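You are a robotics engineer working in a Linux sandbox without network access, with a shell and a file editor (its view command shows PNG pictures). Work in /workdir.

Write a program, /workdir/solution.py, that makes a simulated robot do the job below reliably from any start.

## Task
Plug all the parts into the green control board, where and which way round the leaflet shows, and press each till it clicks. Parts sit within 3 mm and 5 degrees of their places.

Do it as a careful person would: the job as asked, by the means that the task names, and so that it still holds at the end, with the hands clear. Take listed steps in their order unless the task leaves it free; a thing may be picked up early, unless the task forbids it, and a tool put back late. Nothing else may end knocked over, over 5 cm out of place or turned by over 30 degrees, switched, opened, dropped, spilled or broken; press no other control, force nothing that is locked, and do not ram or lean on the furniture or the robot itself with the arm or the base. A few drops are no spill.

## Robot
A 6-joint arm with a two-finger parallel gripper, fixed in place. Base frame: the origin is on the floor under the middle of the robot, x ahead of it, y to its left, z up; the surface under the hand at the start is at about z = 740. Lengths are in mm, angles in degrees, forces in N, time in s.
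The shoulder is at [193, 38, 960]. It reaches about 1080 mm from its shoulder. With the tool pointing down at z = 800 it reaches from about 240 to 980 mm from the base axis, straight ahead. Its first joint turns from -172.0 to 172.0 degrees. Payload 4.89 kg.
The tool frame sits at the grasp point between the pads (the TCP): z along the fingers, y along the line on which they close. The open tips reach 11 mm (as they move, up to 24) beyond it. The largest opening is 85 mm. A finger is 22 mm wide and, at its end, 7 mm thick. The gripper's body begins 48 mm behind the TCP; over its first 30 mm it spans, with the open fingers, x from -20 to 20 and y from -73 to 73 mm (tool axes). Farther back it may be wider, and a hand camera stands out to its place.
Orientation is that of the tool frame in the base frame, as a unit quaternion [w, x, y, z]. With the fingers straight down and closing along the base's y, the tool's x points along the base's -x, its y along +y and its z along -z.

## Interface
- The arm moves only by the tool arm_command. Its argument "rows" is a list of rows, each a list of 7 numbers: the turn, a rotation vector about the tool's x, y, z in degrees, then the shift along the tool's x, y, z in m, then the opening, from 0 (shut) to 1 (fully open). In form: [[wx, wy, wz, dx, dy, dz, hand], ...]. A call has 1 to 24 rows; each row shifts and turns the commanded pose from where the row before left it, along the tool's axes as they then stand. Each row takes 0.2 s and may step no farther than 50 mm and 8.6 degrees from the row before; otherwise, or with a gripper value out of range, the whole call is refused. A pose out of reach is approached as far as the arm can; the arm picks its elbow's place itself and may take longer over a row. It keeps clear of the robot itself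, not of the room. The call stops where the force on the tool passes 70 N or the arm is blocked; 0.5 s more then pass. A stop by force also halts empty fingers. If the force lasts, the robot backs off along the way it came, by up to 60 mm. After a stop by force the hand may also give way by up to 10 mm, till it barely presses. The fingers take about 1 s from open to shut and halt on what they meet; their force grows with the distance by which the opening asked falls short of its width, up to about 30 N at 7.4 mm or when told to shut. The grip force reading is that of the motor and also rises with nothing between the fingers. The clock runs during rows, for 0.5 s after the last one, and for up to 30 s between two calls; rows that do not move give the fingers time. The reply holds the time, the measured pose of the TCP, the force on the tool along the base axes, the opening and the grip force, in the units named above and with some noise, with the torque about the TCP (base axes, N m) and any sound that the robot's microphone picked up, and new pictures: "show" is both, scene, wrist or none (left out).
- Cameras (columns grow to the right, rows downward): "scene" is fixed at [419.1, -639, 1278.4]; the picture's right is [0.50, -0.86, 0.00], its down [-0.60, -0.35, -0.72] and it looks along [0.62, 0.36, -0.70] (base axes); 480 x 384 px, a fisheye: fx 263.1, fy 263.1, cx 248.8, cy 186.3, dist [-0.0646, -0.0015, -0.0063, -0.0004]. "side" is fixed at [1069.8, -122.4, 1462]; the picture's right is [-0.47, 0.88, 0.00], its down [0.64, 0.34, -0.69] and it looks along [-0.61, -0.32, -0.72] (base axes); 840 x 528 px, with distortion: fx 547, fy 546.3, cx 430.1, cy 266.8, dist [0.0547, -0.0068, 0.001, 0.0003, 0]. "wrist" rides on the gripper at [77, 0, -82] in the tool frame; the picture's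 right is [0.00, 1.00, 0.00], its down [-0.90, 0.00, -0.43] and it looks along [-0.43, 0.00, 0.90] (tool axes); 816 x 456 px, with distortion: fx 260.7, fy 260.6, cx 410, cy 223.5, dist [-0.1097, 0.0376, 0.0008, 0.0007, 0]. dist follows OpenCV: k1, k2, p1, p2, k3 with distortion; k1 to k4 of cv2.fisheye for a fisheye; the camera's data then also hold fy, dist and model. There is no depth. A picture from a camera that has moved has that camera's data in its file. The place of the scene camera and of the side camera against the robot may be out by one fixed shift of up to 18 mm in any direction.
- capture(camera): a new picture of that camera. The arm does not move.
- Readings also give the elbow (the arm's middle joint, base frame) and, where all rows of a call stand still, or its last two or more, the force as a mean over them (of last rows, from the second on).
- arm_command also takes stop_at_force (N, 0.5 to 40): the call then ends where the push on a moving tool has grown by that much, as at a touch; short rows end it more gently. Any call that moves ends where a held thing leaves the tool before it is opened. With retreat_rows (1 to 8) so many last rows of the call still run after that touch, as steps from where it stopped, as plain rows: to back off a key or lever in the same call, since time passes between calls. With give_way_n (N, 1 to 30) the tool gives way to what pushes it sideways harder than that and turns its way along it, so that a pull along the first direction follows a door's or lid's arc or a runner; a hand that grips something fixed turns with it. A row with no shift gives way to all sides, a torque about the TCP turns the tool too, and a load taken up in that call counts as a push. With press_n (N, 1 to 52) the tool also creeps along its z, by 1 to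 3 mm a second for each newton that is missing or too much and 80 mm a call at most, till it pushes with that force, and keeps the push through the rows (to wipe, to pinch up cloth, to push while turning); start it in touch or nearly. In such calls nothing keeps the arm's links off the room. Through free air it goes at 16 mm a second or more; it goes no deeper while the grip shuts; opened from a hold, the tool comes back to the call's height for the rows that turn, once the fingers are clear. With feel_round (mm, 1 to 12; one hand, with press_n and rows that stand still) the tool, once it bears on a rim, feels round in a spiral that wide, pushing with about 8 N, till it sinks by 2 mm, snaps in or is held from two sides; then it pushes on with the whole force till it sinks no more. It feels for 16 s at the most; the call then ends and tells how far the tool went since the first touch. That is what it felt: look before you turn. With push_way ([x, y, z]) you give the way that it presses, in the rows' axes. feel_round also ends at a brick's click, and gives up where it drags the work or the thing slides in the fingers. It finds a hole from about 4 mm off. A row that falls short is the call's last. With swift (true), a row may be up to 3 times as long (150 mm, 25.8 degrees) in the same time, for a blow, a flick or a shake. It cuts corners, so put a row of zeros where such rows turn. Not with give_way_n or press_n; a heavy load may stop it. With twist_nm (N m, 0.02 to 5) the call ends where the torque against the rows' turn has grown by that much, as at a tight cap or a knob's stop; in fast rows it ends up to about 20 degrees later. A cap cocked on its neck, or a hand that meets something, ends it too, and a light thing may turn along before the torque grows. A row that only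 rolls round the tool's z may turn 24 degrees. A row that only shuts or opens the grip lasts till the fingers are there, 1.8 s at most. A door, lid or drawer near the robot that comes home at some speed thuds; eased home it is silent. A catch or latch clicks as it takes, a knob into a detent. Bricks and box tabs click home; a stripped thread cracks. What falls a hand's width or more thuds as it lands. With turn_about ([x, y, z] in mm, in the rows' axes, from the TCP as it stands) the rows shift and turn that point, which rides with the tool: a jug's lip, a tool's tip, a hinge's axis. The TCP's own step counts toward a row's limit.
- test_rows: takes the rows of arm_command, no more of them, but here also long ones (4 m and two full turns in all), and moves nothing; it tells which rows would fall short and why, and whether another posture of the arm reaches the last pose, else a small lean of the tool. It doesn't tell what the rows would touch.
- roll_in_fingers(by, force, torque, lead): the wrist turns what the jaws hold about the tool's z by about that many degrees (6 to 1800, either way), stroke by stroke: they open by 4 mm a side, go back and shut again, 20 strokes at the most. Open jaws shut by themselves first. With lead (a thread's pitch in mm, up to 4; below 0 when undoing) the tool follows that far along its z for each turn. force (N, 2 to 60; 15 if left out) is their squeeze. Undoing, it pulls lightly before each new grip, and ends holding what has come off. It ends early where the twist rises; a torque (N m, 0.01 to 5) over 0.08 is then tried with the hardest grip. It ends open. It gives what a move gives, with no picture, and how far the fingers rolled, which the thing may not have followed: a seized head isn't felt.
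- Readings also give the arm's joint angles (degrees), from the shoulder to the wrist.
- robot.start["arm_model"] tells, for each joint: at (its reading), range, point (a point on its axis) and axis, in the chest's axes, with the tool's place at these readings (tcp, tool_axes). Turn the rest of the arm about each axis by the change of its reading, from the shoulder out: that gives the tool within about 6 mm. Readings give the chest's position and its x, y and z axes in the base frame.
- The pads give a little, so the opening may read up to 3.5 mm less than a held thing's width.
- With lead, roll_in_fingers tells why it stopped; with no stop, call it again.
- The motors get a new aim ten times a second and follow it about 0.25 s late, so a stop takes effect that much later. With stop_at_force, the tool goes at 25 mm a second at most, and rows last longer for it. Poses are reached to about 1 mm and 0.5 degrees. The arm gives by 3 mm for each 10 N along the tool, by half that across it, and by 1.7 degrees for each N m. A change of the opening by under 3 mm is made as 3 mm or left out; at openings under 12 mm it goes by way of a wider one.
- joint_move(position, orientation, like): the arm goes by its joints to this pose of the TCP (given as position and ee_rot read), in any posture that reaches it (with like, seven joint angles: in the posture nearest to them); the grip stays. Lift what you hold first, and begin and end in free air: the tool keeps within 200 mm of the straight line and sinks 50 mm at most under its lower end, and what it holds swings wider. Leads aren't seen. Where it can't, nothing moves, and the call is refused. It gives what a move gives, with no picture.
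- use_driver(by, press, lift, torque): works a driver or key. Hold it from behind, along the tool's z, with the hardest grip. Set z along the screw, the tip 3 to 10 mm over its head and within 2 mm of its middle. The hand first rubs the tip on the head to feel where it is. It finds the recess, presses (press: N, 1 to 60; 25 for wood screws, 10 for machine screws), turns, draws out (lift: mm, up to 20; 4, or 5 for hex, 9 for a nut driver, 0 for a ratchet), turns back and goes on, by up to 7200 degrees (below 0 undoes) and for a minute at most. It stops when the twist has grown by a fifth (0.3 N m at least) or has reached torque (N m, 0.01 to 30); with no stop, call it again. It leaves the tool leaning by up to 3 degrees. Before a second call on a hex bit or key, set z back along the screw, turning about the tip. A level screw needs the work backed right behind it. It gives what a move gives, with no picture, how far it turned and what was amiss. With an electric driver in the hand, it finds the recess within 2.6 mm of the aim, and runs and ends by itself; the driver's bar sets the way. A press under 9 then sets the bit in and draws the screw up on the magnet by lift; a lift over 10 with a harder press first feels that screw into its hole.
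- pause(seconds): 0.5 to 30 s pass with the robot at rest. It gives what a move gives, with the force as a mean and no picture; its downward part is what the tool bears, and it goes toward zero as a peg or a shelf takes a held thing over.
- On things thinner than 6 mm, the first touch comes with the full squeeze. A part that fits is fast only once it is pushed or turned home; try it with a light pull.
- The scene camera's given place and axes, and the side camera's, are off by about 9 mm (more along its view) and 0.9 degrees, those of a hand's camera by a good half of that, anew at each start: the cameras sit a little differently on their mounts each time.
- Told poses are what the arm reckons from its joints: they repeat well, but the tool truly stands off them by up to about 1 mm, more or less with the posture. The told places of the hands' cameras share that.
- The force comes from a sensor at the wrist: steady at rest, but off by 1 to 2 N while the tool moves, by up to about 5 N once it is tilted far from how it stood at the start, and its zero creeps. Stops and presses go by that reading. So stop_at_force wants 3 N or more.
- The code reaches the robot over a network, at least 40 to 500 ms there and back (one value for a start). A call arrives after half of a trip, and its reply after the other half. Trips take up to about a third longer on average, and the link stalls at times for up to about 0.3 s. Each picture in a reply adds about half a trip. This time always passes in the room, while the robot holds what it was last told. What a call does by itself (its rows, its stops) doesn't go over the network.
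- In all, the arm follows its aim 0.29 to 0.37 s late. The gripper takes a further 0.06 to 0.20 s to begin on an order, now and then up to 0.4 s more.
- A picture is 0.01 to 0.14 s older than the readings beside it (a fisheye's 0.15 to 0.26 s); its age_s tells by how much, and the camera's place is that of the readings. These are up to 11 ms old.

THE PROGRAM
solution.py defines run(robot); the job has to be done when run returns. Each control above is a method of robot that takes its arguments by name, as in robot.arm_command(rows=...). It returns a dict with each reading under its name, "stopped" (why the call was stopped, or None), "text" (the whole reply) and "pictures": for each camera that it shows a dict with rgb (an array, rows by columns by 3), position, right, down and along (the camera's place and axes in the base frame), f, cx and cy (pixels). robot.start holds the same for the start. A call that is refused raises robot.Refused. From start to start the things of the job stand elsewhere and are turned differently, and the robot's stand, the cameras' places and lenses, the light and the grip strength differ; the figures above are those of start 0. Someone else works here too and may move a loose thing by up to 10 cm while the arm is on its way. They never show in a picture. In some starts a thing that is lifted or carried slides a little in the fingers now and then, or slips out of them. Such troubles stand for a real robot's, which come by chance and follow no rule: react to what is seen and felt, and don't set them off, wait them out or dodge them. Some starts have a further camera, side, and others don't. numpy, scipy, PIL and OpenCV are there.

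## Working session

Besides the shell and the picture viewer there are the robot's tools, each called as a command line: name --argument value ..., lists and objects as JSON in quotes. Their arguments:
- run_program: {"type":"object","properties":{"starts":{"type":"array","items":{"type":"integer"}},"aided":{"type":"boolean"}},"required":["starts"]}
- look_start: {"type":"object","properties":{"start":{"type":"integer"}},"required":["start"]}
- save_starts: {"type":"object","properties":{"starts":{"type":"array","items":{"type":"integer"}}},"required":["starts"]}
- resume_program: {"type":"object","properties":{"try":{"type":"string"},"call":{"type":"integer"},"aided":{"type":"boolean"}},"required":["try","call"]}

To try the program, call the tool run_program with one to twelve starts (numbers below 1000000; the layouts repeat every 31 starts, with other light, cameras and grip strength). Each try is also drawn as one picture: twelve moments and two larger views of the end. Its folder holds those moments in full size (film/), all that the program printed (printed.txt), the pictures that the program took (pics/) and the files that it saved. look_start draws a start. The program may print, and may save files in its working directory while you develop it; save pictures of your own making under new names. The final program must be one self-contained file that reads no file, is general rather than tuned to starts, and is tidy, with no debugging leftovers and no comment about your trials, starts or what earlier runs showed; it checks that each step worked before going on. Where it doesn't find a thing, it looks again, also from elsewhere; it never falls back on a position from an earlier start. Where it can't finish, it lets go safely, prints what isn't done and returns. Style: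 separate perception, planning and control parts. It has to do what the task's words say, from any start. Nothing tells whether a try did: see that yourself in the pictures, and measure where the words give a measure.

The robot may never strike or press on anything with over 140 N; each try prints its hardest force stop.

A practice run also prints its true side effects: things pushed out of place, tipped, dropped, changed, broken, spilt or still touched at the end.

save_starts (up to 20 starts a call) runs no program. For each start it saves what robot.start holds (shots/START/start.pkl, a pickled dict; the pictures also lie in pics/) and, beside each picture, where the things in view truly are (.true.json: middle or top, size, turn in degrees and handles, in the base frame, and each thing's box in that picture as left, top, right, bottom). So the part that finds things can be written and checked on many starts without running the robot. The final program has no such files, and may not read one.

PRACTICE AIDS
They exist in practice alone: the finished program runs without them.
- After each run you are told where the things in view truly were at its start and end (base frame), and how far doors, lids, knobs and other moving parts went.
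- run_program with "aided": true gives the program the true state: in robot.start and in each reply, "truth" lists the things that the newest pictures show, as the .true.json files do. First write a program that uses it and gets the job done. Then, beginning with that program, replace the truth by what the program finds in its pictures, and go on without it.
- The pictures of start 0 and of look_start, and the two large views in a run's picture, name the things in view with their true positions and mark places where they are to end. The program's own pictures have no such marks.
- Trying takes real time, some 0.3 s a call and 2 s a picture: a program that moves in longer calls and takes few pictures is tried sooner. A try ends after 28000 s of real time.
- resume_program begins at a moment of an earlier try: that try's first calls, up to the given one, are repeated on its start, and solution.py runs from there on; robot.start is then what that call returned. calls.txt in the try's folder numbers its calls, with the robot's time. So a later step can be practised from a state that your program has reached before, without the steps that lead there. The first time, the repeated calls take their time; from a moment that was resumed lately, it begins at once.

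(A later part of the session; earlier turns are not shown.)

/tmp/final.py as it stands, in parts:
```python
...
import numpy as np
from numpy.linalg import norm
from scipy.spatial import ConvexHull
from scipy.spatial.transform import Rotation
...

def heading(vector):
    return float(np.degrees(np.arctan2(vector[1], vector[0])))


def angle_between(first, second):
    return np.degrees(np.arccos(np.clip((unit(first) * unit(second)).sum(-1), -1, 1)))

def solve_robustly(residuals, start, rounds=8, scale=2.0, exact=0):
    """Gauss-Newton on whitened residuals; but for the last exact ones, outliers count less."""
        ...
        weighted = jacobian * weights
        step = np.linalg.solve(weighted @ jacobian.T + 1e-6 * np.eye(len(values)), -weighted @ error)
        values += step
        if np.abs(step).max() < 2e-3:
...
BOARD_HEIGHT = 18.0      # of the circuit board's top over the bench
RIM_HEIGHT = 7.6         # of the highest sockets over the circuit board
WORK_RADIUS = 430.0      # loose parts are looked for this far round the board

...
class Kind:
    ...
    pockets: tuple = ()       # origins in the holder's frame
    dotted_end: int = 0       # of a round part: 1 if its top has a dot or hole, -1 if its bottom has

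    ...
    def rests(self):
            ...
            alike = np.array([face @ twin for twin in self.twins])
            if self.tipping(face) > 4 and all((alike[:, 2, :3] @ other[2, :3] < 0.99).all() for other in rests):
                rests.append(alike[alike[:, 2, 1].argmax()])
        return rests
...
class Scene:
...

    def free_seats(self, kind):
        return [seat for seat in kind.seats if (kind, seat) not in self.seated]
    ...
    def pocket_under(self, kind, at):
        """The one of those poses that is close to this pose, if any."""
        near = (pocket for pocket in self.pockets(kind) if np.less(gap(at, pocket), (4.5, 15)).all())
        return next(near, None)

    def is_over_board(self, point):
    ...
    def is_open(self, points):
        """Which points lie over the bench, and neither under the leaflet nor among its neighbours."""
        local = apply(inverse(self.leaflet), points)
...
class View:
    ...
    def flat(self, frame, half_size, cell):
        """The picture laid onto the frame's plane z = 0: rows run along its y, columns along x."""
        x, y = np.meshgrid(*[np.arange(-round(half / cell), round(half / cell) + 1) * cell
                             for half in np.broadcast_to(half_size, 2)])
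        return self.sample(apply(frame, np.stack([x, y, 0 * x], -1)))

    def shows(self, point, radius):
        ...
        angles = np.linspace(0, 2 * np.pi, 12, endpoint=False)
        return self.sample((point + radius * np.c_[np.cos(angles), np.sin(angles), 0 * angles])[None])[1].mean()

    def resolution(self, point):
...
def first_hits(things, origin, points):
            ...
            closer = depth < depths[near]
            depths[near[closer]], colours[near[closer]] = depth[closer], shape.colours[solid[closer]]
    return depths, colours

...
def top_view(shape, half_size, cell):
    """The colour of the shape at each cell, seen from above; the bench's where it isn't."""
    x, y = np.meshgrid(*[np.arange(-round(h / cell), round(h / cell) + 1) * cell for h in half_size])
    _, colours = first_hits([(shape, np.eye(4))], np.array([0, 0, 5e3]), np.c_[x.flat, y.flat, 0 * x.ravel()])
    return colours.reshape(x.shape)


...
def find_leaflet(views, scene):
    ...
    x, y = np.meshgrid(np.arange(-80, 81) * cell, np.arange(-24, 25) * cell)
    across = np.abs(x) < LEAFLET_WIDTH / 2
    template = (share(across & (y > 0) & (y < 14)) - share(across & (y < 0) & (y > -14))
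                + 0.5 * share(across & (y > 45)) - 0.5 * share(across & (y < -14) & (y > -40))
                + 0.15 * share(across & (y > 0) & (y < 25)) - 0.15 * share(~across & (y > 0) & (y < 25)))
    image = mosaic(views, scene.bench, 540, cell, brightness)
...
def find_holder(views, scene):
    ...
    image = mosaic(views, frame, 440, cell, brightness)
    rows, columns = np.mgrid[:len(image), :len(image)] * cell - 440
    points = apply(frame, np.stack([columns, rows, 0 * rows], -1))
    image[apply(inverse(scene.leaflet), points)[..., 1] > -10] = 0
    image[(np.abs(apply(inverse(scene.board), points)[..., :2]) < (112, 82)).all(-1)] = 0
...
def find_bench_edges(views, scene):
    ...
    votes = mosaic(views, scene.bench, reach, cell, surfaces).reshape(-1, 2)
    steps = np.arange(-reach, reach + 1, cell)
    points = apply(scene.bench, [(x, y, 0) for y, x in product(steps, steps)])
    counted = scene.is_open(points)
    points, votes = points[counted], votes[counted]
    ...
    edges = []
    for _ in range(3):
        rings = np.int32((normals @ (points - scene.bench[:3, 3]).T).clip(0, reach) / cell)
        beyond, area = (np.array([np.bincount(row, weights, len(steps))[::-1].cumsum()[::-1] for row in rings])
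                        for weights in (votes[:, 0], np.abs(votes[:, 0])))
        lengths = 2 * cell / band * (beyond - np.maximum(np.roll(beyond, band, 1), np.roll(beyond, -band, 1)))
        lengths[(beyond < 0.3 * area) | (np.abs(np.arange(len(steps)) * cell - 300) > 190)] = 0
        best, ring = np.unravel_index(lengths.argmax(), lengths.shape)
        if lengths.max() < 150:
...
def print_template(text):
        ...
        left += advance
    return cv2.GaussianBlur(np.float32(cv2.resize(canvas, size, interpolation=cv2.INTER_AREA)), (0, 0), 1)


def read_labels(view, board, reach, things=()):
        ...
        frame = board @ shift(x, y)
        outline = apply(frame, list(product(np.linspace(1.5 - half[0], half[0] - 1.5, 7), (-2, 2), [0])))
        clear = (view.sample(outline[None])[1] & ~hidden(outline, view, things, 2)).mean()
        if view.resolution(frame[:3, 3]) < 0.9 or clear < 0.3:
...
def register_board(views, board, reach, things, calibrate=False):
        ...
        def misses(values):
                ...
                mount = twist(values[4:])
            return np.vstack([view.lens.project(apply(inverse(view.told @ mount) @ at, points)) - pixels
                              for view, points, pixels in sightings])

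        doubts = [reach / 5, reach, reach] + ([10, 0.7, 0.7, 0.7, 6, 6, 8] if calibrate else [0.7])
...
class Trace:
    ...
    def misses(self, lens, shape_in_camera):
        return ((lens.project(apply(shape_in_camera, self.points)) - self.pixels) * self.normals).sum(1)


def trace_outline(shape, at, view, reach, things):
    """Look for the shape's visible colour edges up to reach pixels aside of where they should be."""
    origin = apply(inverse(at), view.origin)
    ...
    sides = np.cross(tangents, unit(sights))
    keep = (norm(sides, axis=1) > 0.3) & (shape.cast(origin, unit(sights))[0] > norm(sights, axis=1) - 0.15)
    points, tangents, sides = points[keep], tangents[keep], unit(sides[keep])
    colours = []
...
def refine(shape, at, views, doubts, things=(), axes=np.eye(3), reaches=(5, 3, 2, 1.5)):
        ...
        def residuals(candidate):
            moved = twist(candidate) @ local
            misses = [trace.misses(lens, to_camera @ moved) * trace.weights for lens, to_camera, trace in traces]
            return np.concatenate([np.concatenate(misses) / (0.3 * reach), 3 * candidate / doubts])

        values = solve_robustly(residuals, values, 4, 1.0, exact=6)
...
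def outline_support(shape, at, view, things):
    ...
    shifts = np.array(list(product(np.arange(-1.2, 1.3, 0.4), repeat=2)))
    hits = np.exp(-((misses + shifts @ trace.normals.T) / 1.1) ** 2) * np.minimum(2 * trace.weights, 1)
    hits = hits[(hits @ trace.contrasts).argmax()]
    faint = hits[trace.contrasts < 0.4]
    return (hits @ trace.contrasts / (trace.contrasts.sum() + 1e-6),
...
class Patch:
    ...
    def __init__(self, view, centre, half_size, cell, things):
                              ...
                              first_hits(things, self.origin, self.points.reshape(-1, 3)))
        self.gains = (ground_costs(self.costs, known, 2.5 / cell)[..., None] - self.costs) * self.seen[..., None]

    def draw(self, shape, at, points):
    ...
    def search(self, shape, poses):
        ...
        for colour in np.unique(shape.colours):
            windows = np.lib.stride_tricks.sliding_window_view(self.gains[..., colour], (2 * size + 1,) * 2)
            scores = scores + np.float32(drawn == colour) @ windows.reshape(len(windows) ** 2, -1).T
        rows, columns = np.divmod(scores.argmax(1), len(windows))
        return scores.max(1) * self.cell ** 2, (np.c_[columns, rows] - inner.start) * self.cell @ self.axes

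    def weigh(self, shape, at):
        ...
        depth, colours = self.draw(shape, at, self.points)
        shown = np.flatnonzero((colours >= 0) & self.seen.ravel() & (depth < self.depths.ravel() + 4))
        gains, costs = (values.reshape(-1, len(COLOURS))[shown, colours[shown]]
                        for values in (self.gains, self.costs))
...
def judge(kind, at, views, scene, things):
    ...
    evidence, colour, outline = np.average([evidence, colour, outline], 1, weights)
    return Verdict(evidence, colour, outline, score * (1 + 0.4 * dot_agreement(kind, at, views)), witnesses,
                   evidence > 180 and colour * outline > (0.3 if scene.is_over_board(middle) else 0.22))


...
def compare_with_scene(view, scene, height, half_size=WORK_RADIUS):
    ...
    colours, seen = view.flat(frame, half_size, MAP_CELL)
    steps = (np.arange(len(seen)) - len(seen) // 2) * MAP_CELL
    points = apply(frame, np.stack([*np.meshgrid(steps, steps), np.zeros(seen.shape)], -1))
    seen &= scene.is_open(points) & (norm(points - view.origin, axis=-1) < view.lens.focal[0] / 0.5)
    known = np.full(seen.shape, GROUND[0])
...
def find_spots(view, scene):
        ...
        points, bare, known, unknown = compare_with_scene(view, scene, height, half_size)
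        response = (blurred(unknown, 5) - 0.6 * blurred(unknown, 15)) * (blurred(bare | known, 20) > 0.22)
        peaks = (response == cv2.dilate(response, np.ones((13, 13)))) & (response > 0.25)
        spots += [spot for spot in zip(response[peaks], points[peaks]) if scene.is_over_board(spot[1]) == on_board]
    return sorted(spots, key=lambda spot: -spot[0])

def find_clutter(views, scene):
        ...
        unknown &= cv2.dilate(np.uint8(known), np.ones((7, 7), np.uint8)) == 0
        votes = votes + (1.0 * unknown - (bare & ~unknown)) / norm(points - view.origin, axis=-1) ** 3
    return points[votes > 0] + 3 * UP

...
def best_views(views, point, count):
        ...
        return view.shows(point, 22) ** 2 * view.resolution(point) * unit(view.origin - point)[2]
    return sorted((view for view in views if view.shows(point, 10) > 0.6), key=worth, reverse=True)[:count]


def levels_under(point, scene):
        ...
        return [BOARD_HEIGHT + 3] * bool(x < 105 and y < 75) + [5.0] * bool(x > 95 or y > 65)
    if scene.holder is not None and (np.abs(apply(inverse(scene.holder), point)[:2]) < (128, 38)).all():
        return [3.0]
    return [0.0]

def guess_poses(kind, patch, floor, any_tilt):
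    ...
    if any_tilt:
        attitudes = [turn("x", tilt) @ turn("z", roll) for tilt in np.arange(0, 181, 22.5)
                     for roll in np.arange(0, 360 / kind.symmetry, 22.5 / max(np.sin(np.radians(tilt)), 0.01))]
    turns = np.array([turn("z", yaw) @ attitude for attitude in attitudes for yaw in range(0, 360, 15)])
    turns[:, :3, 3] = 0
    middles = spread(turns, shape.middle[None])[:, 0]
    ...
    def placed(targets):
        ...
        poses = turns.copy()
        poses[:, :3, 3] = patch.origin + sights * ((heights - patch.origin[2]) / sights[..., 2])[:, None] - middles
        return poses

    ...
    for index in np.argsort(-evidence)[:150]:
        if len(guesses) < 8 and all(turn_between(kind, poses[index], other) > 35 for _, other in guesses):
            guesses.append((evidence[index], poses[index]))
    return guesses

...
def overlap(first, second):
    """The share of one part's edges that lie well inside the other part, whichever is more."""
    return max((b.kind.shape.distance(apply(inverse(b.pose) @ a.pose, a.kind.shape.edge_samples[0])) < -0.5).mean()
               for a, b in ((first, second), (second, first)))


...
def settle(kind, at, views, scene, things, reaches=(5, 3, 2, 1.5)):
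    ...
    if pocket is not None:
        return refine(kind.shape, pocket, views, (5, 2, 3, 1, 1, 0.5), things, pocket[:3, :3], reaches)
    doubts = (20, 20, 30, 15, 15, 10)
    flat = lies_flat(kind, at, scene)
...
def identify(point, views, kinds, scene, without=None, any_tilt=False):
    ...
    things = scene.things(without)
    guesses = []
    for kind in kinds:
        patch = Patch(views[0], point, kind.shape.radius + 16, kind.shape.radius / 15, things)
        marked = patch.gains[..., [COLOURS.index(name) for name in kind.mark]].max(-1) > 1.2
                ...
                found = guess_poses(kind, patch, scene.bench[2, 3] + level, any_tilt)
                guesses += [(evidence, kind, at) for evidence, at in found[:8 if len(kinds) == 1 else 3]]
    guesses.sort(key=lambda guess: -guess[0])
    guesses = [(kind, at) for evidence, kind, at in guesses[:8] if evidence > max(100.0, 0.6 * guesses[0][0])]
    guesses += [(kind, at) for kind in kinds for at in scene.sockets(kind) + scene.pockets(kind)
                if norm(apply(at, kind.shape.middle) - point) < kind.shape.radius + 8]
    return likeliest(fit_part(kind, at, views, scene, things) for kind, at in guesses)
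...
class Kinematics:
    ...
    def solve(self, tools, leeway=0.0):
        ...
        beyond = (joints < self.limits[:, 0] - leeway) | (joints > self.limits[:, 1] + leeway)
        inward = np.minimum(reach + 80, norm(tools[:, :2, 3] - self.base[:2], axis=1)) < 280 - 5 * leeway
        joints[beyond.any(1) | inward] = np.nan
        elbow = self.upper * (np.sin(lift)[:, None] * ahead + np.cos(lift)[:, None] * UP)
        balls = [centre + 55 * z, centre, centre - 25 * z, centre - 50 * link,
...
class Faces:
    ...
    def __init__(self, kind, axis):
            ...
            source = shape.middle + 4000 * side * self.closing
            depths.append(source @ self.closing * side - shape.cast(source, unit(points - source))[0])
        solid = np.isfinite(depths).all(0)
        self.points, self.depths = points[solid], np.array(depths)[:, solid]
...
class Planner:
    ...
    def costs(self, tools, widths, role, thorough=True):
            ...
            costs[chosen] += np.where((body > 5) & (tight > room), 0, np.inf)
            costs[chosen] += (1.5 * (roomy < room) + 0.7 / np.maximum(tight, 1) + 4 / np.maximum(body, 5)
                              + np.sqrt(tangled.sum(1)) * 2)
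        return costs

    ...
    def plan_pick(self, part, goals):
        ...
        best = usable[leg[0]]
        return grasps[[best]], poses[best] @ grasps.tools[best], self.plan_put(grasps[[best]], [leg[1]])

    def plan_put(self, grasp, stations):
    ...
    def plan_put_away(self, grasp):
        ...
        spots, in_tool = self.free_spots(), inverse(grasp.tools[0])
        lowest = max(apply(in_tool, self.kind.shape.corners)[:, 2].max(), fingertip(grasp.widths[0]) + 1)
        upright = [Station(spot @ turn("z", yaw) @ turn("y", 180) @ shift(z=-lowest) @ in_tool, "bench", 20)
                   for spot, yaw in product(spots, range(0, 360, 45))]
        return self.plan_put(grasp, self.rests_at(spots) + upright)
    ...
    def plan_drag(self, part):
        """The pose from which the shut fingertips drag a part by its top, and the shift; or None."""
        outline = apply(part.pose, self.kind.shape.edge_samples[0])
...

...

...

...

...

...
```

```bash
cd /workdir; cp -r src dev/src_backup_1; python3 - <<'E'
import sys; sys.path.insert(0,'/workdir/dev')
from sub import sub
# geometry
sub('a','''def heading(vector):
    return float(np.degrees(np.arctan2(vector[1], vector[0])))


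''','')
sub('a','''        step = np.linalg.solve(weighted @ jacobian.T + 1e-6 * np.eye(len(values)), -weighted @ error)
''','''        normal = weighted @ jacobian.T + 1e-6 * np.eye(len(values))
        step = np.linalg.solve(normal, -weighted @ error)
''')
# models
sub('b','''RIM_HEIGHT = 7.6         # of the highest sockets over the circuit board
''','')
sub('b','''# of a round part: 1 if its top has a dot or hole, -1 if its bottom has''','''# of a round part: 1 for a dot or hole on top, -1 for one below''')
sub('b','''            if self.tipping(face) > 4 and all((alike[:, 2, :3] @ other[2, :3] < 0.99).all() for other in rests):
''','''            is_new = all((alike[:, 2, :3] @ other[2, :3] < 0.99).all() for other in rests)
            if is_new and self.tipping(face) > 4:
''')
sub('b','''        near = (pocket for pocket in self.pockets(kind) if np.less(gap(at, pocket), (4.5, 15)).all())
        return next(near, None)
''','''        return next((pocket for pocket in self.pockets(kind)
                     if np.less(gap(at, pocket), (4.5, 15)).all()), None)
''')
sub('b','''"""Which points lie over the bench, and neither under the leaflet nor among its neighbours."""''','''"""Which points lie over the bench, and not under the leaflet or among its neighbours."""''')
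# perception
sub('c','''        return self.sample((point + radius * np.c_[np.cos(angles), np.sin(angles), 0 * angles])[None])[1].mean()
''','''        ring = point + radius * np.c_[np.cos(angles), np.sin(angles), 0 * angles]
        return self.sample(ring[None])[1].mean()
''')
sub('c','''            depths[near[closer]], colours[near[closer]] = depth[closer], shape.colours[solid[closer]]
''','''            depths[near[closer]] = depth[closer]
            colours[near[closer]] = shape.colours[solid[closer]]
''')
sub('c','''    x, y = np.meshgrid(*[np.arange(-round(h / cell), round(h / cell) + 1) * cell for h in half_size])
    _, colours = first_hits([(shape, np.eye(4))], np.array([0, 0, 5e3]), np.c_[x.flat, y.flat, 0 * x.ravel()])
    return colours.reshape(x.shape)
''','''    points = plane_grid(half_size, cell)
    _, colours = first_hits([(shape, np.eye(4))], 5e3 * UP, points.reshape(-1, 3))
    return colours.reshape(points.shape[:2])
''')
sub('c','''        x, y = np.meshgrid(*[np.arange(-round(half / cell), round(half / cell) + 1) * cell
                             for half in np.broadcast_to(half_size, 2)])
        return self.sample(apply(frame, np.stack([x, y, 0 * x], -1)))
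''','''        return self.sample(apply(frame, plane_grid(half_size, cell)))
''')
sub('c','''    steps = (np.arange(len(seen)) - len(seen) // 2) * MAP_CELL
    points = apply(frame, np.stack([*np.meshgrid(steps, steps), np.zeros(seen.shape)], -1))
''','''    points = apply(frame, plane_grid(half_size, MAP_CELL))
''')
sub('c','''    rows, columns = np.mgrid[:len(image), :len(image)] * cell - 440
    points = apply(frame, np.stack([columns, rows, 0 * rows], -1))
''','''    points = apply(frame, plane_grid(440, cell))
''')
sub('c','''    steps = np.arange(-reach, reach + 1, cell)
    points = apply(scene.bench, [(x, y, 0) for y, x in product(steps, steps)])
''','''    points = apply(scene.bench, plane_grid(reach, cell).reshape(-1, 3))
    distances = np.arange(0, 2 * reach + 1, cell)
''')
sub('c','''        beyond, area = (np.array([np.bincount(row, weights, len(steps))[::-1].cumsum()[::-1] for row in rings])
                        for weights in (votes[:, 0], np.abs(votes[:, 0])))
        lengths = 2 * cell / band * (beyond - np.maximum(np.roll(beyond, band, 1), np.roll(beyond, -band, 1)))
        lengths[(beyond < 0.3 * area) | (np.abs(np.arange(len(steps)) * cell - 300) > 190)] = 0
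''','''        beyond, area = (np.array([np.bincount(row, weights, len(distances))[::-1].cumsum()[::-1]
                                  for row in rings])
                        for weights in (votes[:, 0], np.abs(votes[:, 0])))
        nearby = np.maximum(np.roll(beyond, band, 1), np.roll(beyond, -band, 1))
        lengths = 2 * cell / band * (beyond - nearby)
        lengths[(beyond < 0.3 * area) | (np.abs(distances - 300) > 190)] = 0
''')
sub('a','''def solve_robustly(''','''def plane_grid(half_size, cell):
    """Points of the plane z = 0 round the origin: rows run along y, columns along x."""
    x, y = np.meshgrid(*[np.arange(-round(half / cell), round(half / cell) + 1) * cell
                         for half in np.broadcast_to(half_size, 2)])
    return np.stack([x, y, 0 * x], -1)


def solve_robustly(''')
sub('c','''    across = np.abs(x) < LEAFLET_WIDTH / 2
''','''    across, foot = np.abs(x) < LEAFLET_WIDTH / 2, (y > 0) & (y < 25)
''')
sub('c','''0.15 * share(across & (y > 0) & (y < 25)) - 0.15 * share(~across & (y > 0) & (y < 25)))''','''0.15 * share(across & foot) - 0.15 * share(~across & foot))''')
sub('c','''    return cv2.GaussianBlur(np.float32(cv2.resize(canvas, size, interpolation=cv2.INTER_AREA)), (0, 0), 1)
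''','''    canvas = cv2.resize(canvas, size, interpolation=cv2.INTER_AREA)
    return cv2.GaussianBlur(np.float32(canvas), (0, 0), 1)
''')
sub('c','''        outline = apply(frame, list(product(np.linspace(1.5 - half[0], half[0] - 1.5, 7), (-2, 2), [0])))
''','''        along = np.linspace(1.5 - half[0], half[0] - 1.5, 7)
        outline = apply(frame, list(product(along, (-2, 2), [0])))
''')
sub('c','''            return np.vstack([view.lens.project(apply(inverse(view.told @ mount) @ at, points)) - pixels
                              for view, points, pixels in sightings])
''','''            return np.vstack([view.lens.project(apply(inverse(view.told @ mount) @ at, points))
                              - pixels for view, points, pixels in sightings])
''')
sub('c','''        return ((lens.project(apply(shape_in_camera, self.points)) - self.pixels) * self.normals).sum(1)
''','''        expected = lens.project(apply(shape_in_camera, self.points))
        return ((expected - self.pixels) * self.normals).sum(1)
''')
sub('c','''"""Look for the shape's visible colour edges up to reach pixels aside of where they should be."""''','''"""Look for the shape's visible colour edges, up to reach pixels from where they should be."""''')
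sub('c','''    keep = (norm(sides, axis=1) > 0.3) & (shape.cast(origin, unit(sights))[0] > norm(sights, axis=1) - 0.15)
''','''    visible = shape.cast(origin, unit(sights))[0] > norm(sights, axis=1) - 0.15
    keep = visible & (norm(sides, axis=1) > 0.3)
''')
sub('c','''            misses = [trace.misses(lens, to_camera @ moved) * trace.weights for lens, to_camera, trace in traces]
''','''            misses = [trace.misses(lens, to_camera @ moved) * trace.weights
                      for lens, to_camera, trace in traces]
''')
sub('c','''    hits = np.exp(-((misses + shifts @ trace.normals.T) / 1.1) ** 2) * np.minimum(2 * trace.weights, 1)
''','''    hits = np.exp(-((misses + shifts @ trace.normals.T) / 1.1) ** 2)
    hits *= np.minimum(2 * trace.weights, 1)
''')
sub('c','''        self.gains = (ground_costs(self.costs, known, 2.5 / cell)[..., None] - self.costs) * self.seen[..., None]
''','''        ground = ground_costs(self.costs, known, 2.5 / cell)
        self.gains = (ground[..., None] - self.costs) * self.seen[..., None]
''')
sub('c','''            windows = np.lib.stride_tricks.sliding_window_view(self.gains[..., colour], (2 * size + 1,) * 2)
''','''            windows = sliding_window_view(self.gains[..., colour], (2 * size + 1,) * 2)
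''')
sub('c','''        return scores.max(1) * self.cell ** 2, (np.c_[columns, rows] - inner.start) * self.cell @ self.axes
''','''        shifts = (np.c_[columns, rows] - inner.start) * self.cell @ self.axes
        return scores.max(1) * self.cell ** 2, shifts
''')
sub('c','''        shown = np.flatnonzero((colours >= 0) & self.seen.ravel() & (depth < self.depths.ravel() + 4))
''','''        in_front = depth < self.depths.ravel() + 4
        shown = np.flatnonzero((colours >= 0) & self.seen.ravel() & in_front)
''')
sub('c','''    return Verdict(evidence, colour, outline, score * (1 + 0.4 * dot_agreement(kind, at, views)), witnesses,
                   evidence > 180 and colour * outline > (0.3 if scene.is_over_board(middle) else 0.22))
''','''    score *= 1 + 0.4 * dot_agreement(kind, at, views)
    enough = 0.3 if scene.is_over_board(middle) else 0.22
    return Verdict(evidence, colour, outline, score, witnesses,
                   convincing=evidence > 180 and colour * outline > enough)
''')
sub('c','''        response = (blurred(unknown, 5) - 0.6 * blurred(unknown, 15)) * (blurred(bare | known, 20) > 0.22)
''','''        response = blurred(unknown, 5) - 0.6 * blurred(unknown, 15)
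        response *= blurred(bare | known, 20) > 0.22
''')
sub('c','''        spots += [spot for spot in zip(response[peaks], points[peaks]) if scene.is_over_board(spot[1]) == on_board]
''','''        spots += [(strength, point) for strength, point in zip(response[peaks], points[peaks])
                  if scene.is_over_board(point) == on_board]
''')
sub('c','''        votes = votes + (1.0 * unknown - (bare & ~unknown)) / norm(points - view.origin, axis=-1) ** 3
''','''        distances = norm(points - view.origin, axis=-1)
        votes = votes + (1.0 * unknown - (bare & ~unknown)) / distances ** 3
''')
sub('c','''    return sorted((view for view in views if view.shows(point, 10) > 0.6), key=worth, reverse=True)[:count]
''','''
    showing = [view for view in views if view.shows(point, 10) > 0.6]
    return sorted(showing, key=worth, reverse=True)[:count]
''')
sub('c','''    if scene.holder is not None and (np.abs(apply(inverse(scene.holder), point)[:2]) < (128, 38)).all():
        return [3.0]
''','''    if scene.holder is not None:
        x, y, _ = np.abs(apply(inverse(scene.holder), point))
        if x < 128 and y < 38:
            return [3.0]
''')
sub('c','''        attitudes = [turn("x", tilt) @ turn("z", roll) for tilt in np.arange(0, 181, 22.5)
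                     for roll in np.arange(0, 360 / kind.symmetry, 22.5 / max(np.sin(np.radians(tilt)), 0.01))]
    turns = np.array([turn("z", yaw) @ attitude for attitude in attitudes for yaw in range(0, 360, 15)])
''','''        tilts = np.arange(0, 181, 22.5)
        steps = 22.5 / np.maximum(np.sin(np.radians(tilts)), 0.01)
        attitudes = [turn("x", tilt) @ turn("z", roll) for tilt, step in zip(tilts, steps)
                     for roll in np.arange(0, 360 / kind.symmetry, step)]
    turns = np.vstack([turn("z", np.arange(0, 360, 15)) @ attitude for attitude in attitudes])
''')
sub('c','''        poses[:, :3, 3] = patch.origin + sights * ((heights - patch.origin[2]) / sights[..., 2])[:, None] - middles
''','''        stretch = (heights - patch.origin[2]) / sights[..., 2]
        poses[:, :3, 3] = patch.origin + sights * stretch[:, None] - middles
''')
sub('c','''        if len(guesses) < 8 and all(turn_between(kind, poses[index], other) > 35 for _, other in guesses):
            guesses.append((evidence[index], poses[index]))
''','''        at = poses[index]
        if len(guesses) < 8 and all(turn_between(kind, at, other) > 35 for _, other in guesses):
            guesses.append((evidence[index], at))
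''')
sub('c','''    return max((b.kind.shape.distance(apply(inverse(b.pose) @ a.pose, a.kind.shape.edge_samples[0])) < -0.5).mean()
               for a, b in ((first, second), (second, first)))
''','''    def inside(part, other):
        edges = apply(inverse(other.pose) @ part.pose, part.kind.shape.edge_samples[0])
        return (other.kind.shape.distance(edges) < -0.5).mean()

    return max(inside(first, second), inside(second, first))
''')
sub('c','''        return refine(kind.shape, pocket, views, (5, 2, 3, 1, 1, 0.5), things, pocket[:3, :3], reaches)
''','''        doubts = (5, 2, 3, 1, 1, 0.5)
        return refine(kind.shape, pocket, views, doubts, things, pocket[:3, :3], reaches)
''')
sub('c','''                guesses += [(evidence, kind, at) for evidence, at in found[:8 if len(kinds) == 1 else 3]]
''','''                guesses += [(evidence, kind, at) for evidence, at in found[:per_kind]]
''')
sub('c','''    guesses = []
    for kind in kinds:
''','''    guesses, per_kind = [], 8 if len(kinds) == 1 else 3
    for kind in kinds:
''')
sub('c','''    guesses = [(kind, at) for evidence, kind, at in guesses[:8] if evidence > max(100.0, 0.6 * guesses[0][0])]
''','''    guesses = [(kind, at) for evidence, kind, at in guesses[:8]
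               if evidence > max(100.0, 0.6 * guesses[0][0])]
''')
# planning
sub('d','''        inward = np.minimum(reach + 80, norm(tools[:, :2, 3] - self.base[:2], axis=1)) < 280 - 5 * leeway
        joints[beyond.any(1) | inward] = np.nan
''','''        outward = np.minimum(reach + 80, norm(tools[:, :2, 3] - self.base[:2], axis=1))
        joints[beyond.any(1) | (outward < 280 - 5 * leeway)] = np.nan
''')
sub('d','''            depths.append(source @ self.closing * side - shape.cast(source, unit(points - source))[0])
''','''            distances = shape.cast(source, unit(points - source))[0]
            depths.append(source @ self.closing * side - distances)
''')
sub('d','''            costs[chosen] += (1.5 * (roomy < room) + 0.7 / np.maximum(tight, 1) + 4 / np.maximum(body, 5)
                              + np.sqrt(tangled.sum(1)) * 2)
''','''            costs[chosen] += (1.5 * (roomy < room) + 0.7 / np.maximum(tight, 1)
                              + 4 / np.maximum(body, 5) + 2 * np.sqrt(tangled.sum(1)))
''')
sub('d','''        return grasps[[best]], poses[best] @ grasps.tools[best], self.plan_put(grasps[[best]], [leg[1]])
''','''        grasp = grasps[[best]]
        return grasp, poses[best] @ grasp.tools[0], self.plan_put(grasp, [leg[1]])
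''')
sub('d','''        lowest = max(apply(in_tool, self.kind.shape.corners)[:, 2].max(), fingertip(grasp.widths[0]) + 1)
        upright = [Station(spot @ turn("z", yaw) @ turn("y", 180) @ shift(z=-lowest) @ in_tool, "bench", 20)
''','''        lowest = max(*apply(in_tool, self.kind.shape.corners)[:, 2], fingertip(grasp.widths[0]) + 1)
        hanging = turn("y", 180) @ shift(z=-lowest) @ in_tool
        upright = [Station(spot @ turn("z", yaw) @ hanging, "bench", 20)
''')
sub('d','''"""The pose from which the shut fingertips drag a part by its top, and the shift; or None."""''','''"""The pose in which the shut fingertips drag a part by its top, and the shift; or None."""''')
sub('d','''        return [Station(spot @ turn("z", yaw) @ rest, "bench", 25 / tipping + 0.3 * rank)
                for (rank, spot), (rest, tipping) in product(enumerate(spots), self.kind.steady_rests)
                for yaw in range(0, 360 // self.kind.symmetry if abs(rest[2, 2]) > 0.99 else 360, 30)]
''','''        kind = self.kind
        return [Station(spot @ turn("z", yaw) @ rest, "bench", 25 / tipping + 0.3 * rank)
                for (rank, spot), (rest, tipping) in product(enumerate(spots), kind.steady_rests)
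                for yaw in range(0, 360 // kind.symmetry if abs(rest[2, 2]) > 0.99 else 360, 30)]
''')
sub('d','''"""For each tool pose: the joint angles, and the hand's clearance; -inf where the arm can't."""''','''"""For each tool pose: the joint angles, and the hand's clearance (-inf out of reach)."""''')
sub('d','''        cameras = np.vstack([aims @ shift(z=distance * scale) @ turn("x", 180 - 15) for scale in scales])
''','''        cameras = np.vstack([aims @ shift(z=distance * scale) @ turn("x", 180 - 15)
                             for scale in scales])
''')
sub('d''','''                 + np.nan_to_num(np.abs(joints - here).max(1)) / 120 + 2 * Kinematics.strain(joints))
''','''                 + np.nan_to_num(np.abs(joints - here).max(1)) / 120
                 + 2 * Kinematics.strain(joints))
''')
sub('d','''            tools = np.array([shift(*step * inward + height * UP) @ tool for height in range(0, 330, 5)])
''','''            tools = np.array([shift(*step * inward + height * UP) @ tool
                              for height in range(0, 330, 5)])
''')
sub('d','''                tools[:, :3, 3] = (1 - shares) * ends[0, :3, 3] + shares * ends[1, :3, 3] + lift * bump * UP
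''','''                tools[:, :3, 3] = line + lift * bump * UP
''')
sub('d','''        postures = joints[0] + shares * (joints[1] - joints[0])
''','''        postures = joints[0] + shares * (joints[1] - joints[0])
        line = (1 - shares) * ends[0, :3, 3] + shares * ends[1, :3, 3]
''')
# control
sub('e','''        return pose(Rotation.from_quat((x, y, z, w)).as_matrix(), self.reading["position"] + self.offset)
''','''        rotation = Rotation.from_quat((x, y, z, w)).as_matrix()
        return pose(rotation, self.reading["position"] + self.offset)
''')
sub('e','''            self.clicks += any(sound in str(self.reading.get("heard")) for sound in ("snap", "click"))
            stopped = self.reading["stopped"]
            self.aim = self.tool if stopped or "press_n" in options else tools[:first + MAX_ROWS][-1]
''','''            heard, stopped = str(self.reading.get("heard")), self.reading["stopped"]
            self.clicks += "snap" in heard or "click" in heard
            reached = tools[:first + MAX_ROWS][-1]
            self.aim = self.tool if stopped or "press_n" in options else reached
''')
sub('e','''        step = 40.0 if self.hold is None else 28.0
        tools = self.line(self.aim, route[0], 15) + [route[0]] if gap(self.aim, route[0])[0] > 1 else []
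''','''        step, tools = 40.0 if self.hold is None else 28.0, []
        if gap(self.aim, route[0])[0] > 1:
            tools = self.line(self.aim, route[0], 15) + [route[0]]
''')
sub('e','''        """Lower the fingertips until they touch. Their height then, or None if nothing was there."""
        if self.follow(self.line(self.aim, shift(z=-depth) @ self.aim, 0.6), stop_at_force=TOUCH_FORCE):
            return None
''','''        """Lower the fingertips until they touch. Their height then, or None if they don't."""
        tools = self.line(self.aim, shift(z=-depth) @ self.aim, 0.6)
        if self.follow(tools, stop_at_force=TOUCH_FORCE):
            return None
''')
sub('e','''        self.follow([*[self.aim] * (2 if feel else 6), *path], press_n=force, push_way=way, **options)
''','''        tools = [*[self.aim] * (2 if feel else 6), *path]
        self.follow(tools, press_n=force, push_way=way, **options)
''')
sub('e','''        fixed = [Camera().view(picture, None) for name, picture in pictures.items() if name != "wrist"]
''','''        fixed = [Camera().view(picture) for name, picture in pictures.items() if name != "wrist"]
''')
sub('e','''        for kind, seat in list(scene.seated):
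            others = replace(scene, seated=[entry for entry in scene.seated if entry != (kind, seat)])
''','''        for kind, seat in list(scene.seated):
            others = replace(scene, seated=list(scene.seated))
            others.seated.remove((kind, seat))
''')
sub('e','''            close = best_views(views, holder[:3, 3], 4)
            self.scene.holder = refine(HOLDER, holder, close, (0.1, 0.1, 5, 8, 8, 0.3), self.scene.things())
''','''            close, doubts = best_views(views, holder[:3, 3], 4), (0.1, 0.1, 5, 8, 8, 0.3)
            self.scene.holder = refine(HOLDER, holder, close, doubts, self.scene.things())
''')
sub('e','''"""Look round, adding to the views, until the scene holds the wanted parts. Whether it does."""''','''"""Look round, adding to the views, until the wanted parts are known. Whether they are."""''')
sub('e','''            grid = [point for point in grid
                    if not any(view.resolution(point) > 0.8 and view.shows(point, 60) > 0.7 for view in views)]
            leads = [(strength - norm(point - near) / 1200, point)
                     for strength, point in spots + [(0.42, point) for point in grid]
                     if not self.explained(point) and all(norm(point - other) > 25 for other in visited)]
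''','''            grid = [point for point in grid if not any(
                view.resolution(point) > 0.8 and view.shows(point, 60) > 0.7 for view in views)]
            leads = [(strength - norm(point - near) / 1200, point)
                     for strength, point in spots + [(0.42, point) for point in grid]
                     if not self.explained(point)
                     and all(norm(point - other) > 25 for other in visited)]
''')
sub('e','''        rivals = [polish(fit_part(other.kind, other.pose, part.views, scene, scene.things()), scene, scene.things())
                  for other in [part, *rivals]] if rivals else [part]
        scene.loose.append(likeliest(rivals))
''','''        if rivals:
            things = scene.things()
            fits = [fit_part(one.kind, one.pose, part.views, scene, things) for one in [part, *rivals]]
            part = likeliest(polish(fit, scene, things) for fit in fits)
        scene.loose.append(part)
'''.replace("fits = [fit_part(one.kind, one.pose, part.views, scene, things) for one in [part, *rivals]]","fits = [fit_part(other.kind, other.pose, part.views, scene, things)\n                    for other in [part, *rivals]]"))
sub('e','''                views = self.seek(wanted, self.arm.tool[:3, 3] if near is None else near, views[-8:])
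            seen = False
            known = [part for part in scene.loose if part.kind is kind]
            for part in sorted(known, key=lambda part: -part.verdict.quality if part.verdict else -1):
''','''                around = self.arm.tool[:3, 3] if near is None else near
                views = self.seek(wanted, around, views[-8:])
            seen = False
            known = [part for part in scene.loose if part.kind is kind]
            known.sort(key=lambda part: part.verdict.quality if part.verdict else 1, reverse=True)
            for part in known:
''')
sub('e','''        scene.loose = [other for other in scene.loose if other is part or norm(other.middle - part.middle)
                       > 0.75 * (other.kind.shape.radius + part.kind.shape.radius)]
''','''        for other in scene.near(part, NEIGHBOURHOOD):
            crowded = 0.75 * (other.kind.shape.radius + part.kind.shape.radius)
            if norm(other.middle - part.middle) < crowded:
                scene.loose.remove(other)
''')
sub('e','''        for other in [other for other in scene.loose if 0 < norm(other.middle - part.middle) < NEIGHBOURHOOD]:
            showing = best_views(views, other.middle, 2)
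            if showing and judge(other.kind, other.pose, showing, scene, scene.things(other)).evidence < 50:
''','''        for other in scene.near(part, NEIGHBOURHOOD):
            showing, things = best_views(views, other.middle, 2), scene.things(other)
            if showing and judge(other.kind, other.pose, showing, scene, things).evidence < 50:
''')
sub('b','''    def free_seats(self, kind):''','''    def near(self, part, distance):
        """The other loose parts within a distance of this one."""
        return [other for other in self.loose
                if other is not part and norm(other.middle - part.middle) < distance]

    def free_seats(self, kind):''')
sub('e','''"""For a part that can't be grasped: move a part that is in the way, or else drag it free."""''','''"""For a part that can't be grasped: move one that is in the way, or else drag it free."""''')
sub('e','''        distances = {other: norm(places - other.middle, axis=1).min() for other in scene.loose}
''','''        distances = {other: norm(places - other.middle, axis=1).min()
                     for other in scene.loose if other is not part}
''')
sub('e','''                if other is not part and distances[other] < 130 and self.move_aside(other, part.middle):
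''','''                if distances[other] < 130 and self.move_aside(other, part.middle):
''')
sub('e','''                scene.holder = refine(HOLDER, before, [view], (0.1, 0.1, 1, 2, 2, 0.3), self.scout.things_in(view))
''','''                scene.holder = refine(HOLDER, before, [view], (0.1, 0.1, 1, 2, 2, 0.3),
                                      self.scout.things_in(view))
''')
sub('e','''                arm.move(hover_over(arm.aim, max(0, self.scene.bench[2, 3] + 70 - arm.aim[2, 3])), 5)
''','''                height = arm.aim[2, 3] - self.scene.bench[2, 3]
                arm.move(hover_over(arm.aim, max(0, 70 - height)), 5)
''')
sub('e','''        for attempt in range(3):
            try:
                self.scout.survey()''','''        for _ in range(3):
            try:
                self.scout.survey()''')
sub('e','''"""Bring the held part over a station. Returns its pose there, and the view from above."""''','''"""Bring the held part over a station. Returns the tool's pose that sets it there."""''')
s=open('/workdir/src/0_head.py').read().replace("from numpy.linalg import norm\n","from numpy.lib.stride_tricks import sliding_window_view\nfrom numpy.linalg import norm\n");open('/workdir/src/0_head.py','w').write(s)
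h='''def heading(vector):
    return float(np.degrees(np.arctan2(vector[1], vector[0])))
'''
s=open('/workdir/dev/spy.py').read().replace("LOG = []\n","LOG = []\n"+h);open('/workdir/dev/spy.py','w').write(s)
s=open('/workdir/dev/dbg.py').read().replace("def crop(",h+"def crop(",1);open('/workdir/dev/dbg.py','w').write(s)
E
python3 dev/final.py /tmp/final.py; awk 'length>100' /tmp/final.py; grep -n "heading" dev/tplan.py | head -3
```

```text
lines 2685 over 100: 0 over 110: 0
unused def run
```

```bash
cd /workdir; cat dev/src_backup_1/0_head.py dev/src_backup_1/[a-z]_*.py > dev/lib_old.py; cat > dev/t42.py <<'E'
import sys,pickle,glob,os;sys.path[:0]=['/workdir','/workdir/dev'];os.chdir('/workdir')
import numpy as np,cv2,lib,lib_old
def go(M):
    d='runs/025_start33';L=pickle.load(open(d+'/views.pkl','rb'));files=sorted(glob.glob(d+'/pics/*_wrist.png'),key=lambda f:int(os.path.basename(f).split('_')[0]));files=files[len(files)-len(L):]
    cam=M.Camera();cam.correction=L[-1]['correction'];V=[]
    for e,f in list(zip(L,files))[:16]:
        e['pic']['rgb']=cv2.imread(f)[...,::-1].copy();cam.gain=e['gain'];V.append(cam.view(e['pic'],e['opening']))
    KN={k.name:k for k in M.KINDS};e=L[15];ed,cl,bp=e['extra']
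    sc=M.Scene(edges=[],clutter=cl,bench_points=bp,board=e['board'],home=e['board'][:3,3],leaflet=e['leaflet'],holder=e['holder'],loose=[M.Part(KN[n],T) for n,T in e['loose']])
    out=[M.find_boards(V[:2],sc.board[:3,3],260)[0][1],M.find_leaflet(V[:9],sc)[1],M.find_holder(V[:9],sc)[1]]
    out+=[np.r_[n,o,h] for n,o,h in M.find_bench_edges(V[:9],sc)];sc.edges=ed
    out+=[M.register_board(V[2:9],sc.board,14,[])[0],M.find_clutter(V[:9],sc)]
    parts=list(sc.loose);sc.loose=[]
    out+=[np.array([np.r_[s,p] for s,p in M.find_spots(V[3],sc)])]
    for p in parts[:5]:
        for tilt in (False,True):
            q=M.identify(p.middle,V,[p.kind],sc,any_tilt=tilt)
            if q: out+=[q.pose,np.array([q.verdict.score,q.verdict.convincing])]
    sc.loose=parts;kin=M.Kinematics(pickle.load(open('shots/2/start.pkl','rb')))
    out+=[np.array(M.overlap(parts[0],M.Part(parts[1].kind,parts[0].pose)))]
    for p in parts[:6]:
        pl=M.Planner(kin,sc,p.kind,p);g,t,s=pl.plan_pick(p,pl.sockets());out+=[t,s.pose,pl.plan_put_away(g).pose]
        nav=M.Navigator(kin,sc,30);out+=[nav.route(M.hover_over(t),M.hover_over(s.pose@g.tools[0])),nav.viewpoint(p.middle,145,t)]
    return out
a,b=go(lib),go(lib_old);print(len(a),len(b),[float(np.abs(x-y).max()) if x.shape==y.shape else 'shape' for x,y in zip(a,b)])
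E
time python3 dev/t42.py
```

```text
60 60 [0.0, 0.0, 0.0, 0.0, 0.0, 0.0, 0.0, 0.0, 0.0, 0.0, 0.0, 0.0, 0.0, 0.0, 0.0, 0.0, 0.0, 0.0, 0.0, 0.0, 0.0, 0.0, 0.0, 0.0, 0.0, 0.0, 0.0, 0.0, 0.0, 0.0, 0.0, 0.0, 0.0, 0.0, 0.0, 0.0, 0.0, 0.0, 0.0, 0.0, 0.0, 0.0, 0.0, 0.0, 0.0, 0.0, 0.0, 0.0, 0.0, 0.0, 0.0, 0.0, 0.0, 0.0, 0.0, 0.0, 0.0, 0.0, 0.0, 0.0]
real	1m34.688s
user	1m46.608s
sys	0m1.726s
```

```bash
cd /workdir; cat > dev/m_deaf.py <<'E'
_cmd = Spy.arm_command
def arm_command(s, **k):
    r = _cmd(s, **k)
    if r.get('heard') and r['grip_width'] > 2:
        print('   (click hidden)'); r = dict(r, heard=None)
    return r
Spy.arm_command = arm_command
E
cat dev/m_all.py >> dev/m_deaf.py; ./mk.sh m_deaf
```

```text
(no output)
```

run_program --starts '[40,44]'

```text
start 40: the program ran to its end; ended at 1367 s after 415 calls; force stops 0; side effects: none; picture: runs/026_start40/film.png
truly, at the start (base frame, mm): carrier board middle [638.0, -498.0, 759.0], turned 177.0 degrees; processor module middle [792.0, -539.0, 749.0], turned -90.0 degrees; motor driver middle [414.0, -528.0, 751.0], turned -115.0 degrees; motor driver middle [434.0, -403.0, 751.0], turned 0.0 degrees; radio module middle [718.0, -295.0, 749.0], turned 152.0 degrees; relay middle [471.0, -583.0, 748.0], turned 41.0 degrees; relay middle [467.0, -510.0, 748.0], turned -77.0 degrees; terminal block middle [425.0, -330.0, 746.0], turned -4.0 degrees; terminal block middle [649.0, -294.0, 746.0], turned 115.0 degrees; blade fuse middle [773.0, -264.0, 743.0], turned -85.0 degrees; display module middle [811.0, -316.0, 749.0], turned 123.0 degrees; buzzer middle [826.0, -434.0, 749.0], turned -157.0 degrees; distance sensor middle [423.0, -262.0, 747.0], turned -164.0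 degrees; speed knob middle [408.0, -571.0, 748.0], turned -106.0 degrees; parts holder middle [640.0, -356.0, 748.0], turned -180.0 degrees; yellow lead middle [283.0, -346.0, 748.0]
truly, at the end (base frame, mm): carrier board middle [638.0, -498.0, 759.0], turned 177.0 degrees; processor module middle [653.0, -498.0, 767.0], turned 177.0 degrees; motor driver middle [445.0, -482.0, 751.0], turned -116.0 degrees; motor driver middle [434.0, -403.0, 751.0], turned 0.0 degrees; radio module middle [718.0, -295.0, 749.0], turned 152.0 degrees; relay middle [471.0, -583.0, 748.0], turned 41.0 degrees; relay middle [467.0, -510.0, 748.0], turned -77.0 degrees; terminal block middle [425.0, -330.0, 746.0], turned -4.0 degrees; terminal block middle [649.0, -294.0, 746.0], turned 115.0 degrees; blade fuse middle [773.0, -264.0, 743.0], turned -85.0 degrees; display module middle [811.0, -316.0, 749.0], turned 123.0 degrees; buzzer middle [826.0, -434.0, 749.0], turned -157.0 degrees; distance sensor middle [423.0, -262.0, 747.0], turned -164.0 degrees; speed knob middle [408.0, -571.0, 748.0], turned -106.0 degrees; parts holder middle [640.0, -356.0, 748.0], turned -180.0 degrees; control board leaflet middle [607.0, -773.0, 873.0], turned -172.0 degrees
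                                                                                                                                                                                                                                                                                                                                                                                                                                                                                                                                                                                                                                                                                                                                                                                                                                                                                                                                                                                                                                                                                                                                                                                                                                                                                                                                                                                                                                                                                                                                                                                                                                                                                                                                                                                                                                                                                                                                                                                                                                                                                                                                                                                                                                                                                                                                                                                                                                                                                                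                                                                         
mem MB 569
cpu 504
DONE 0

start 44: the program ran to its end; ended at 1423 s after 414 calls; force stops 0; side effects: none; picture: runs/026_start44/film.png
truly, at the start (base frame, mm): carrier board middle [459.0, 665.0, 759.0], turned -79.0 degrees; processor module middle [244.0, 842.0, 749.0], turned -37.0 degrees; motor driver middle [533.0, 433.0, 751.0], turned -153.0 degrees; motor driver middle [282.0, 442.0, 751.0], turned -131.0 degrees; radio module middle [233.0, 701.0, 749.0], turned -117.0 degrees; relay middle [407.0, 499.0, 748.0], turned -68.0 degrees; relay middle [269.0, 786.0, 748.0], turned -95.0 degrees; terminal block middle [236.0, 608.0, 746.0], turned 3.0 degrees; terminal block middle [236.0, 505.0, 746.0], turned 52.0 degrees; blade fuse middle [471.0, 445.0, 743.0], turned 113.0 degrees; display module middle [332.0, 830.0, 749.0], turned -99.0 degrees; buzzer middle [453.0, 848.0, 749.0], turned 156.0 degrees; distance sensor middle [536.0, 490.0, 747.0], turned -104.0 degrees; speed knob middle [341.0, 462.0, 748.0], turned 19.0 degrees; black plug middle [436.0, 180.0, 766.0], turned 90.0 degrees; black plug middle [476.0, 180.0, 766.0], turned 90.0 degrees
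truly, at the end (base frame, mm): carrier board middle [459.0, 665.0, 759.0], turned -79.0 degrees; processor module middle [456.0, 679.0, 767.0], turned -80.0 degrees; motor driver middle [533.0, 433.0, 751.0], turned -153.0 degrees; motor driver middle [282.0, 442.0, 751.0], turned -131.0 degrees; radio module middle [233.0, 701.0, 749.0], turned -117.0 degrees; relay middle [407.0, 499.0, 748.0], turned -68.0 degrees; relay middle [269.0, 786.0, 748.0], turned -95.0 degrees; terminal block middle [236.0, 608.0, 746.0], turned 3.0 degrees; terminal block middle [236.0, 505.0, 746.0], turned 52.0 degrees; blade fuse middle [471.0, 445.0, 743.0], turned 113.0 degrees; display module middle [332.0, 830.0, 749.0], turned -99.0 degrees; buzzer middle [453.0, 848.0, 749.0], turned 156.0 degrees; distance sensor middle [536.0, 490.0, 747.0], turned -104.0 degrees; speed knob middle [341.0, 462.0, 748.0], turned 19.0 degrees; parts holder middle [306.0, 640.0, 748.0], turned -90.0 degrees; control board leaflet middle [719.0, 591.0, 873.0], turned -85.0 degrees
                                                                                                                                                                                                                                                                                                                                                                                                                                                                                                                                                                                                                                                                                                                                                                                                                                                                                                                                                                                                                                                                                                                                                                                                                                                                                                                                                                              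                                                                                                                                                                                                                                                                                                                                                                                                                                                                                                                                                                                                                                                                                                                                                                                                                                                                                                                                                                                                                                                                                                                                                                                           
mem MB 625
cpu 623
DONE 0
```

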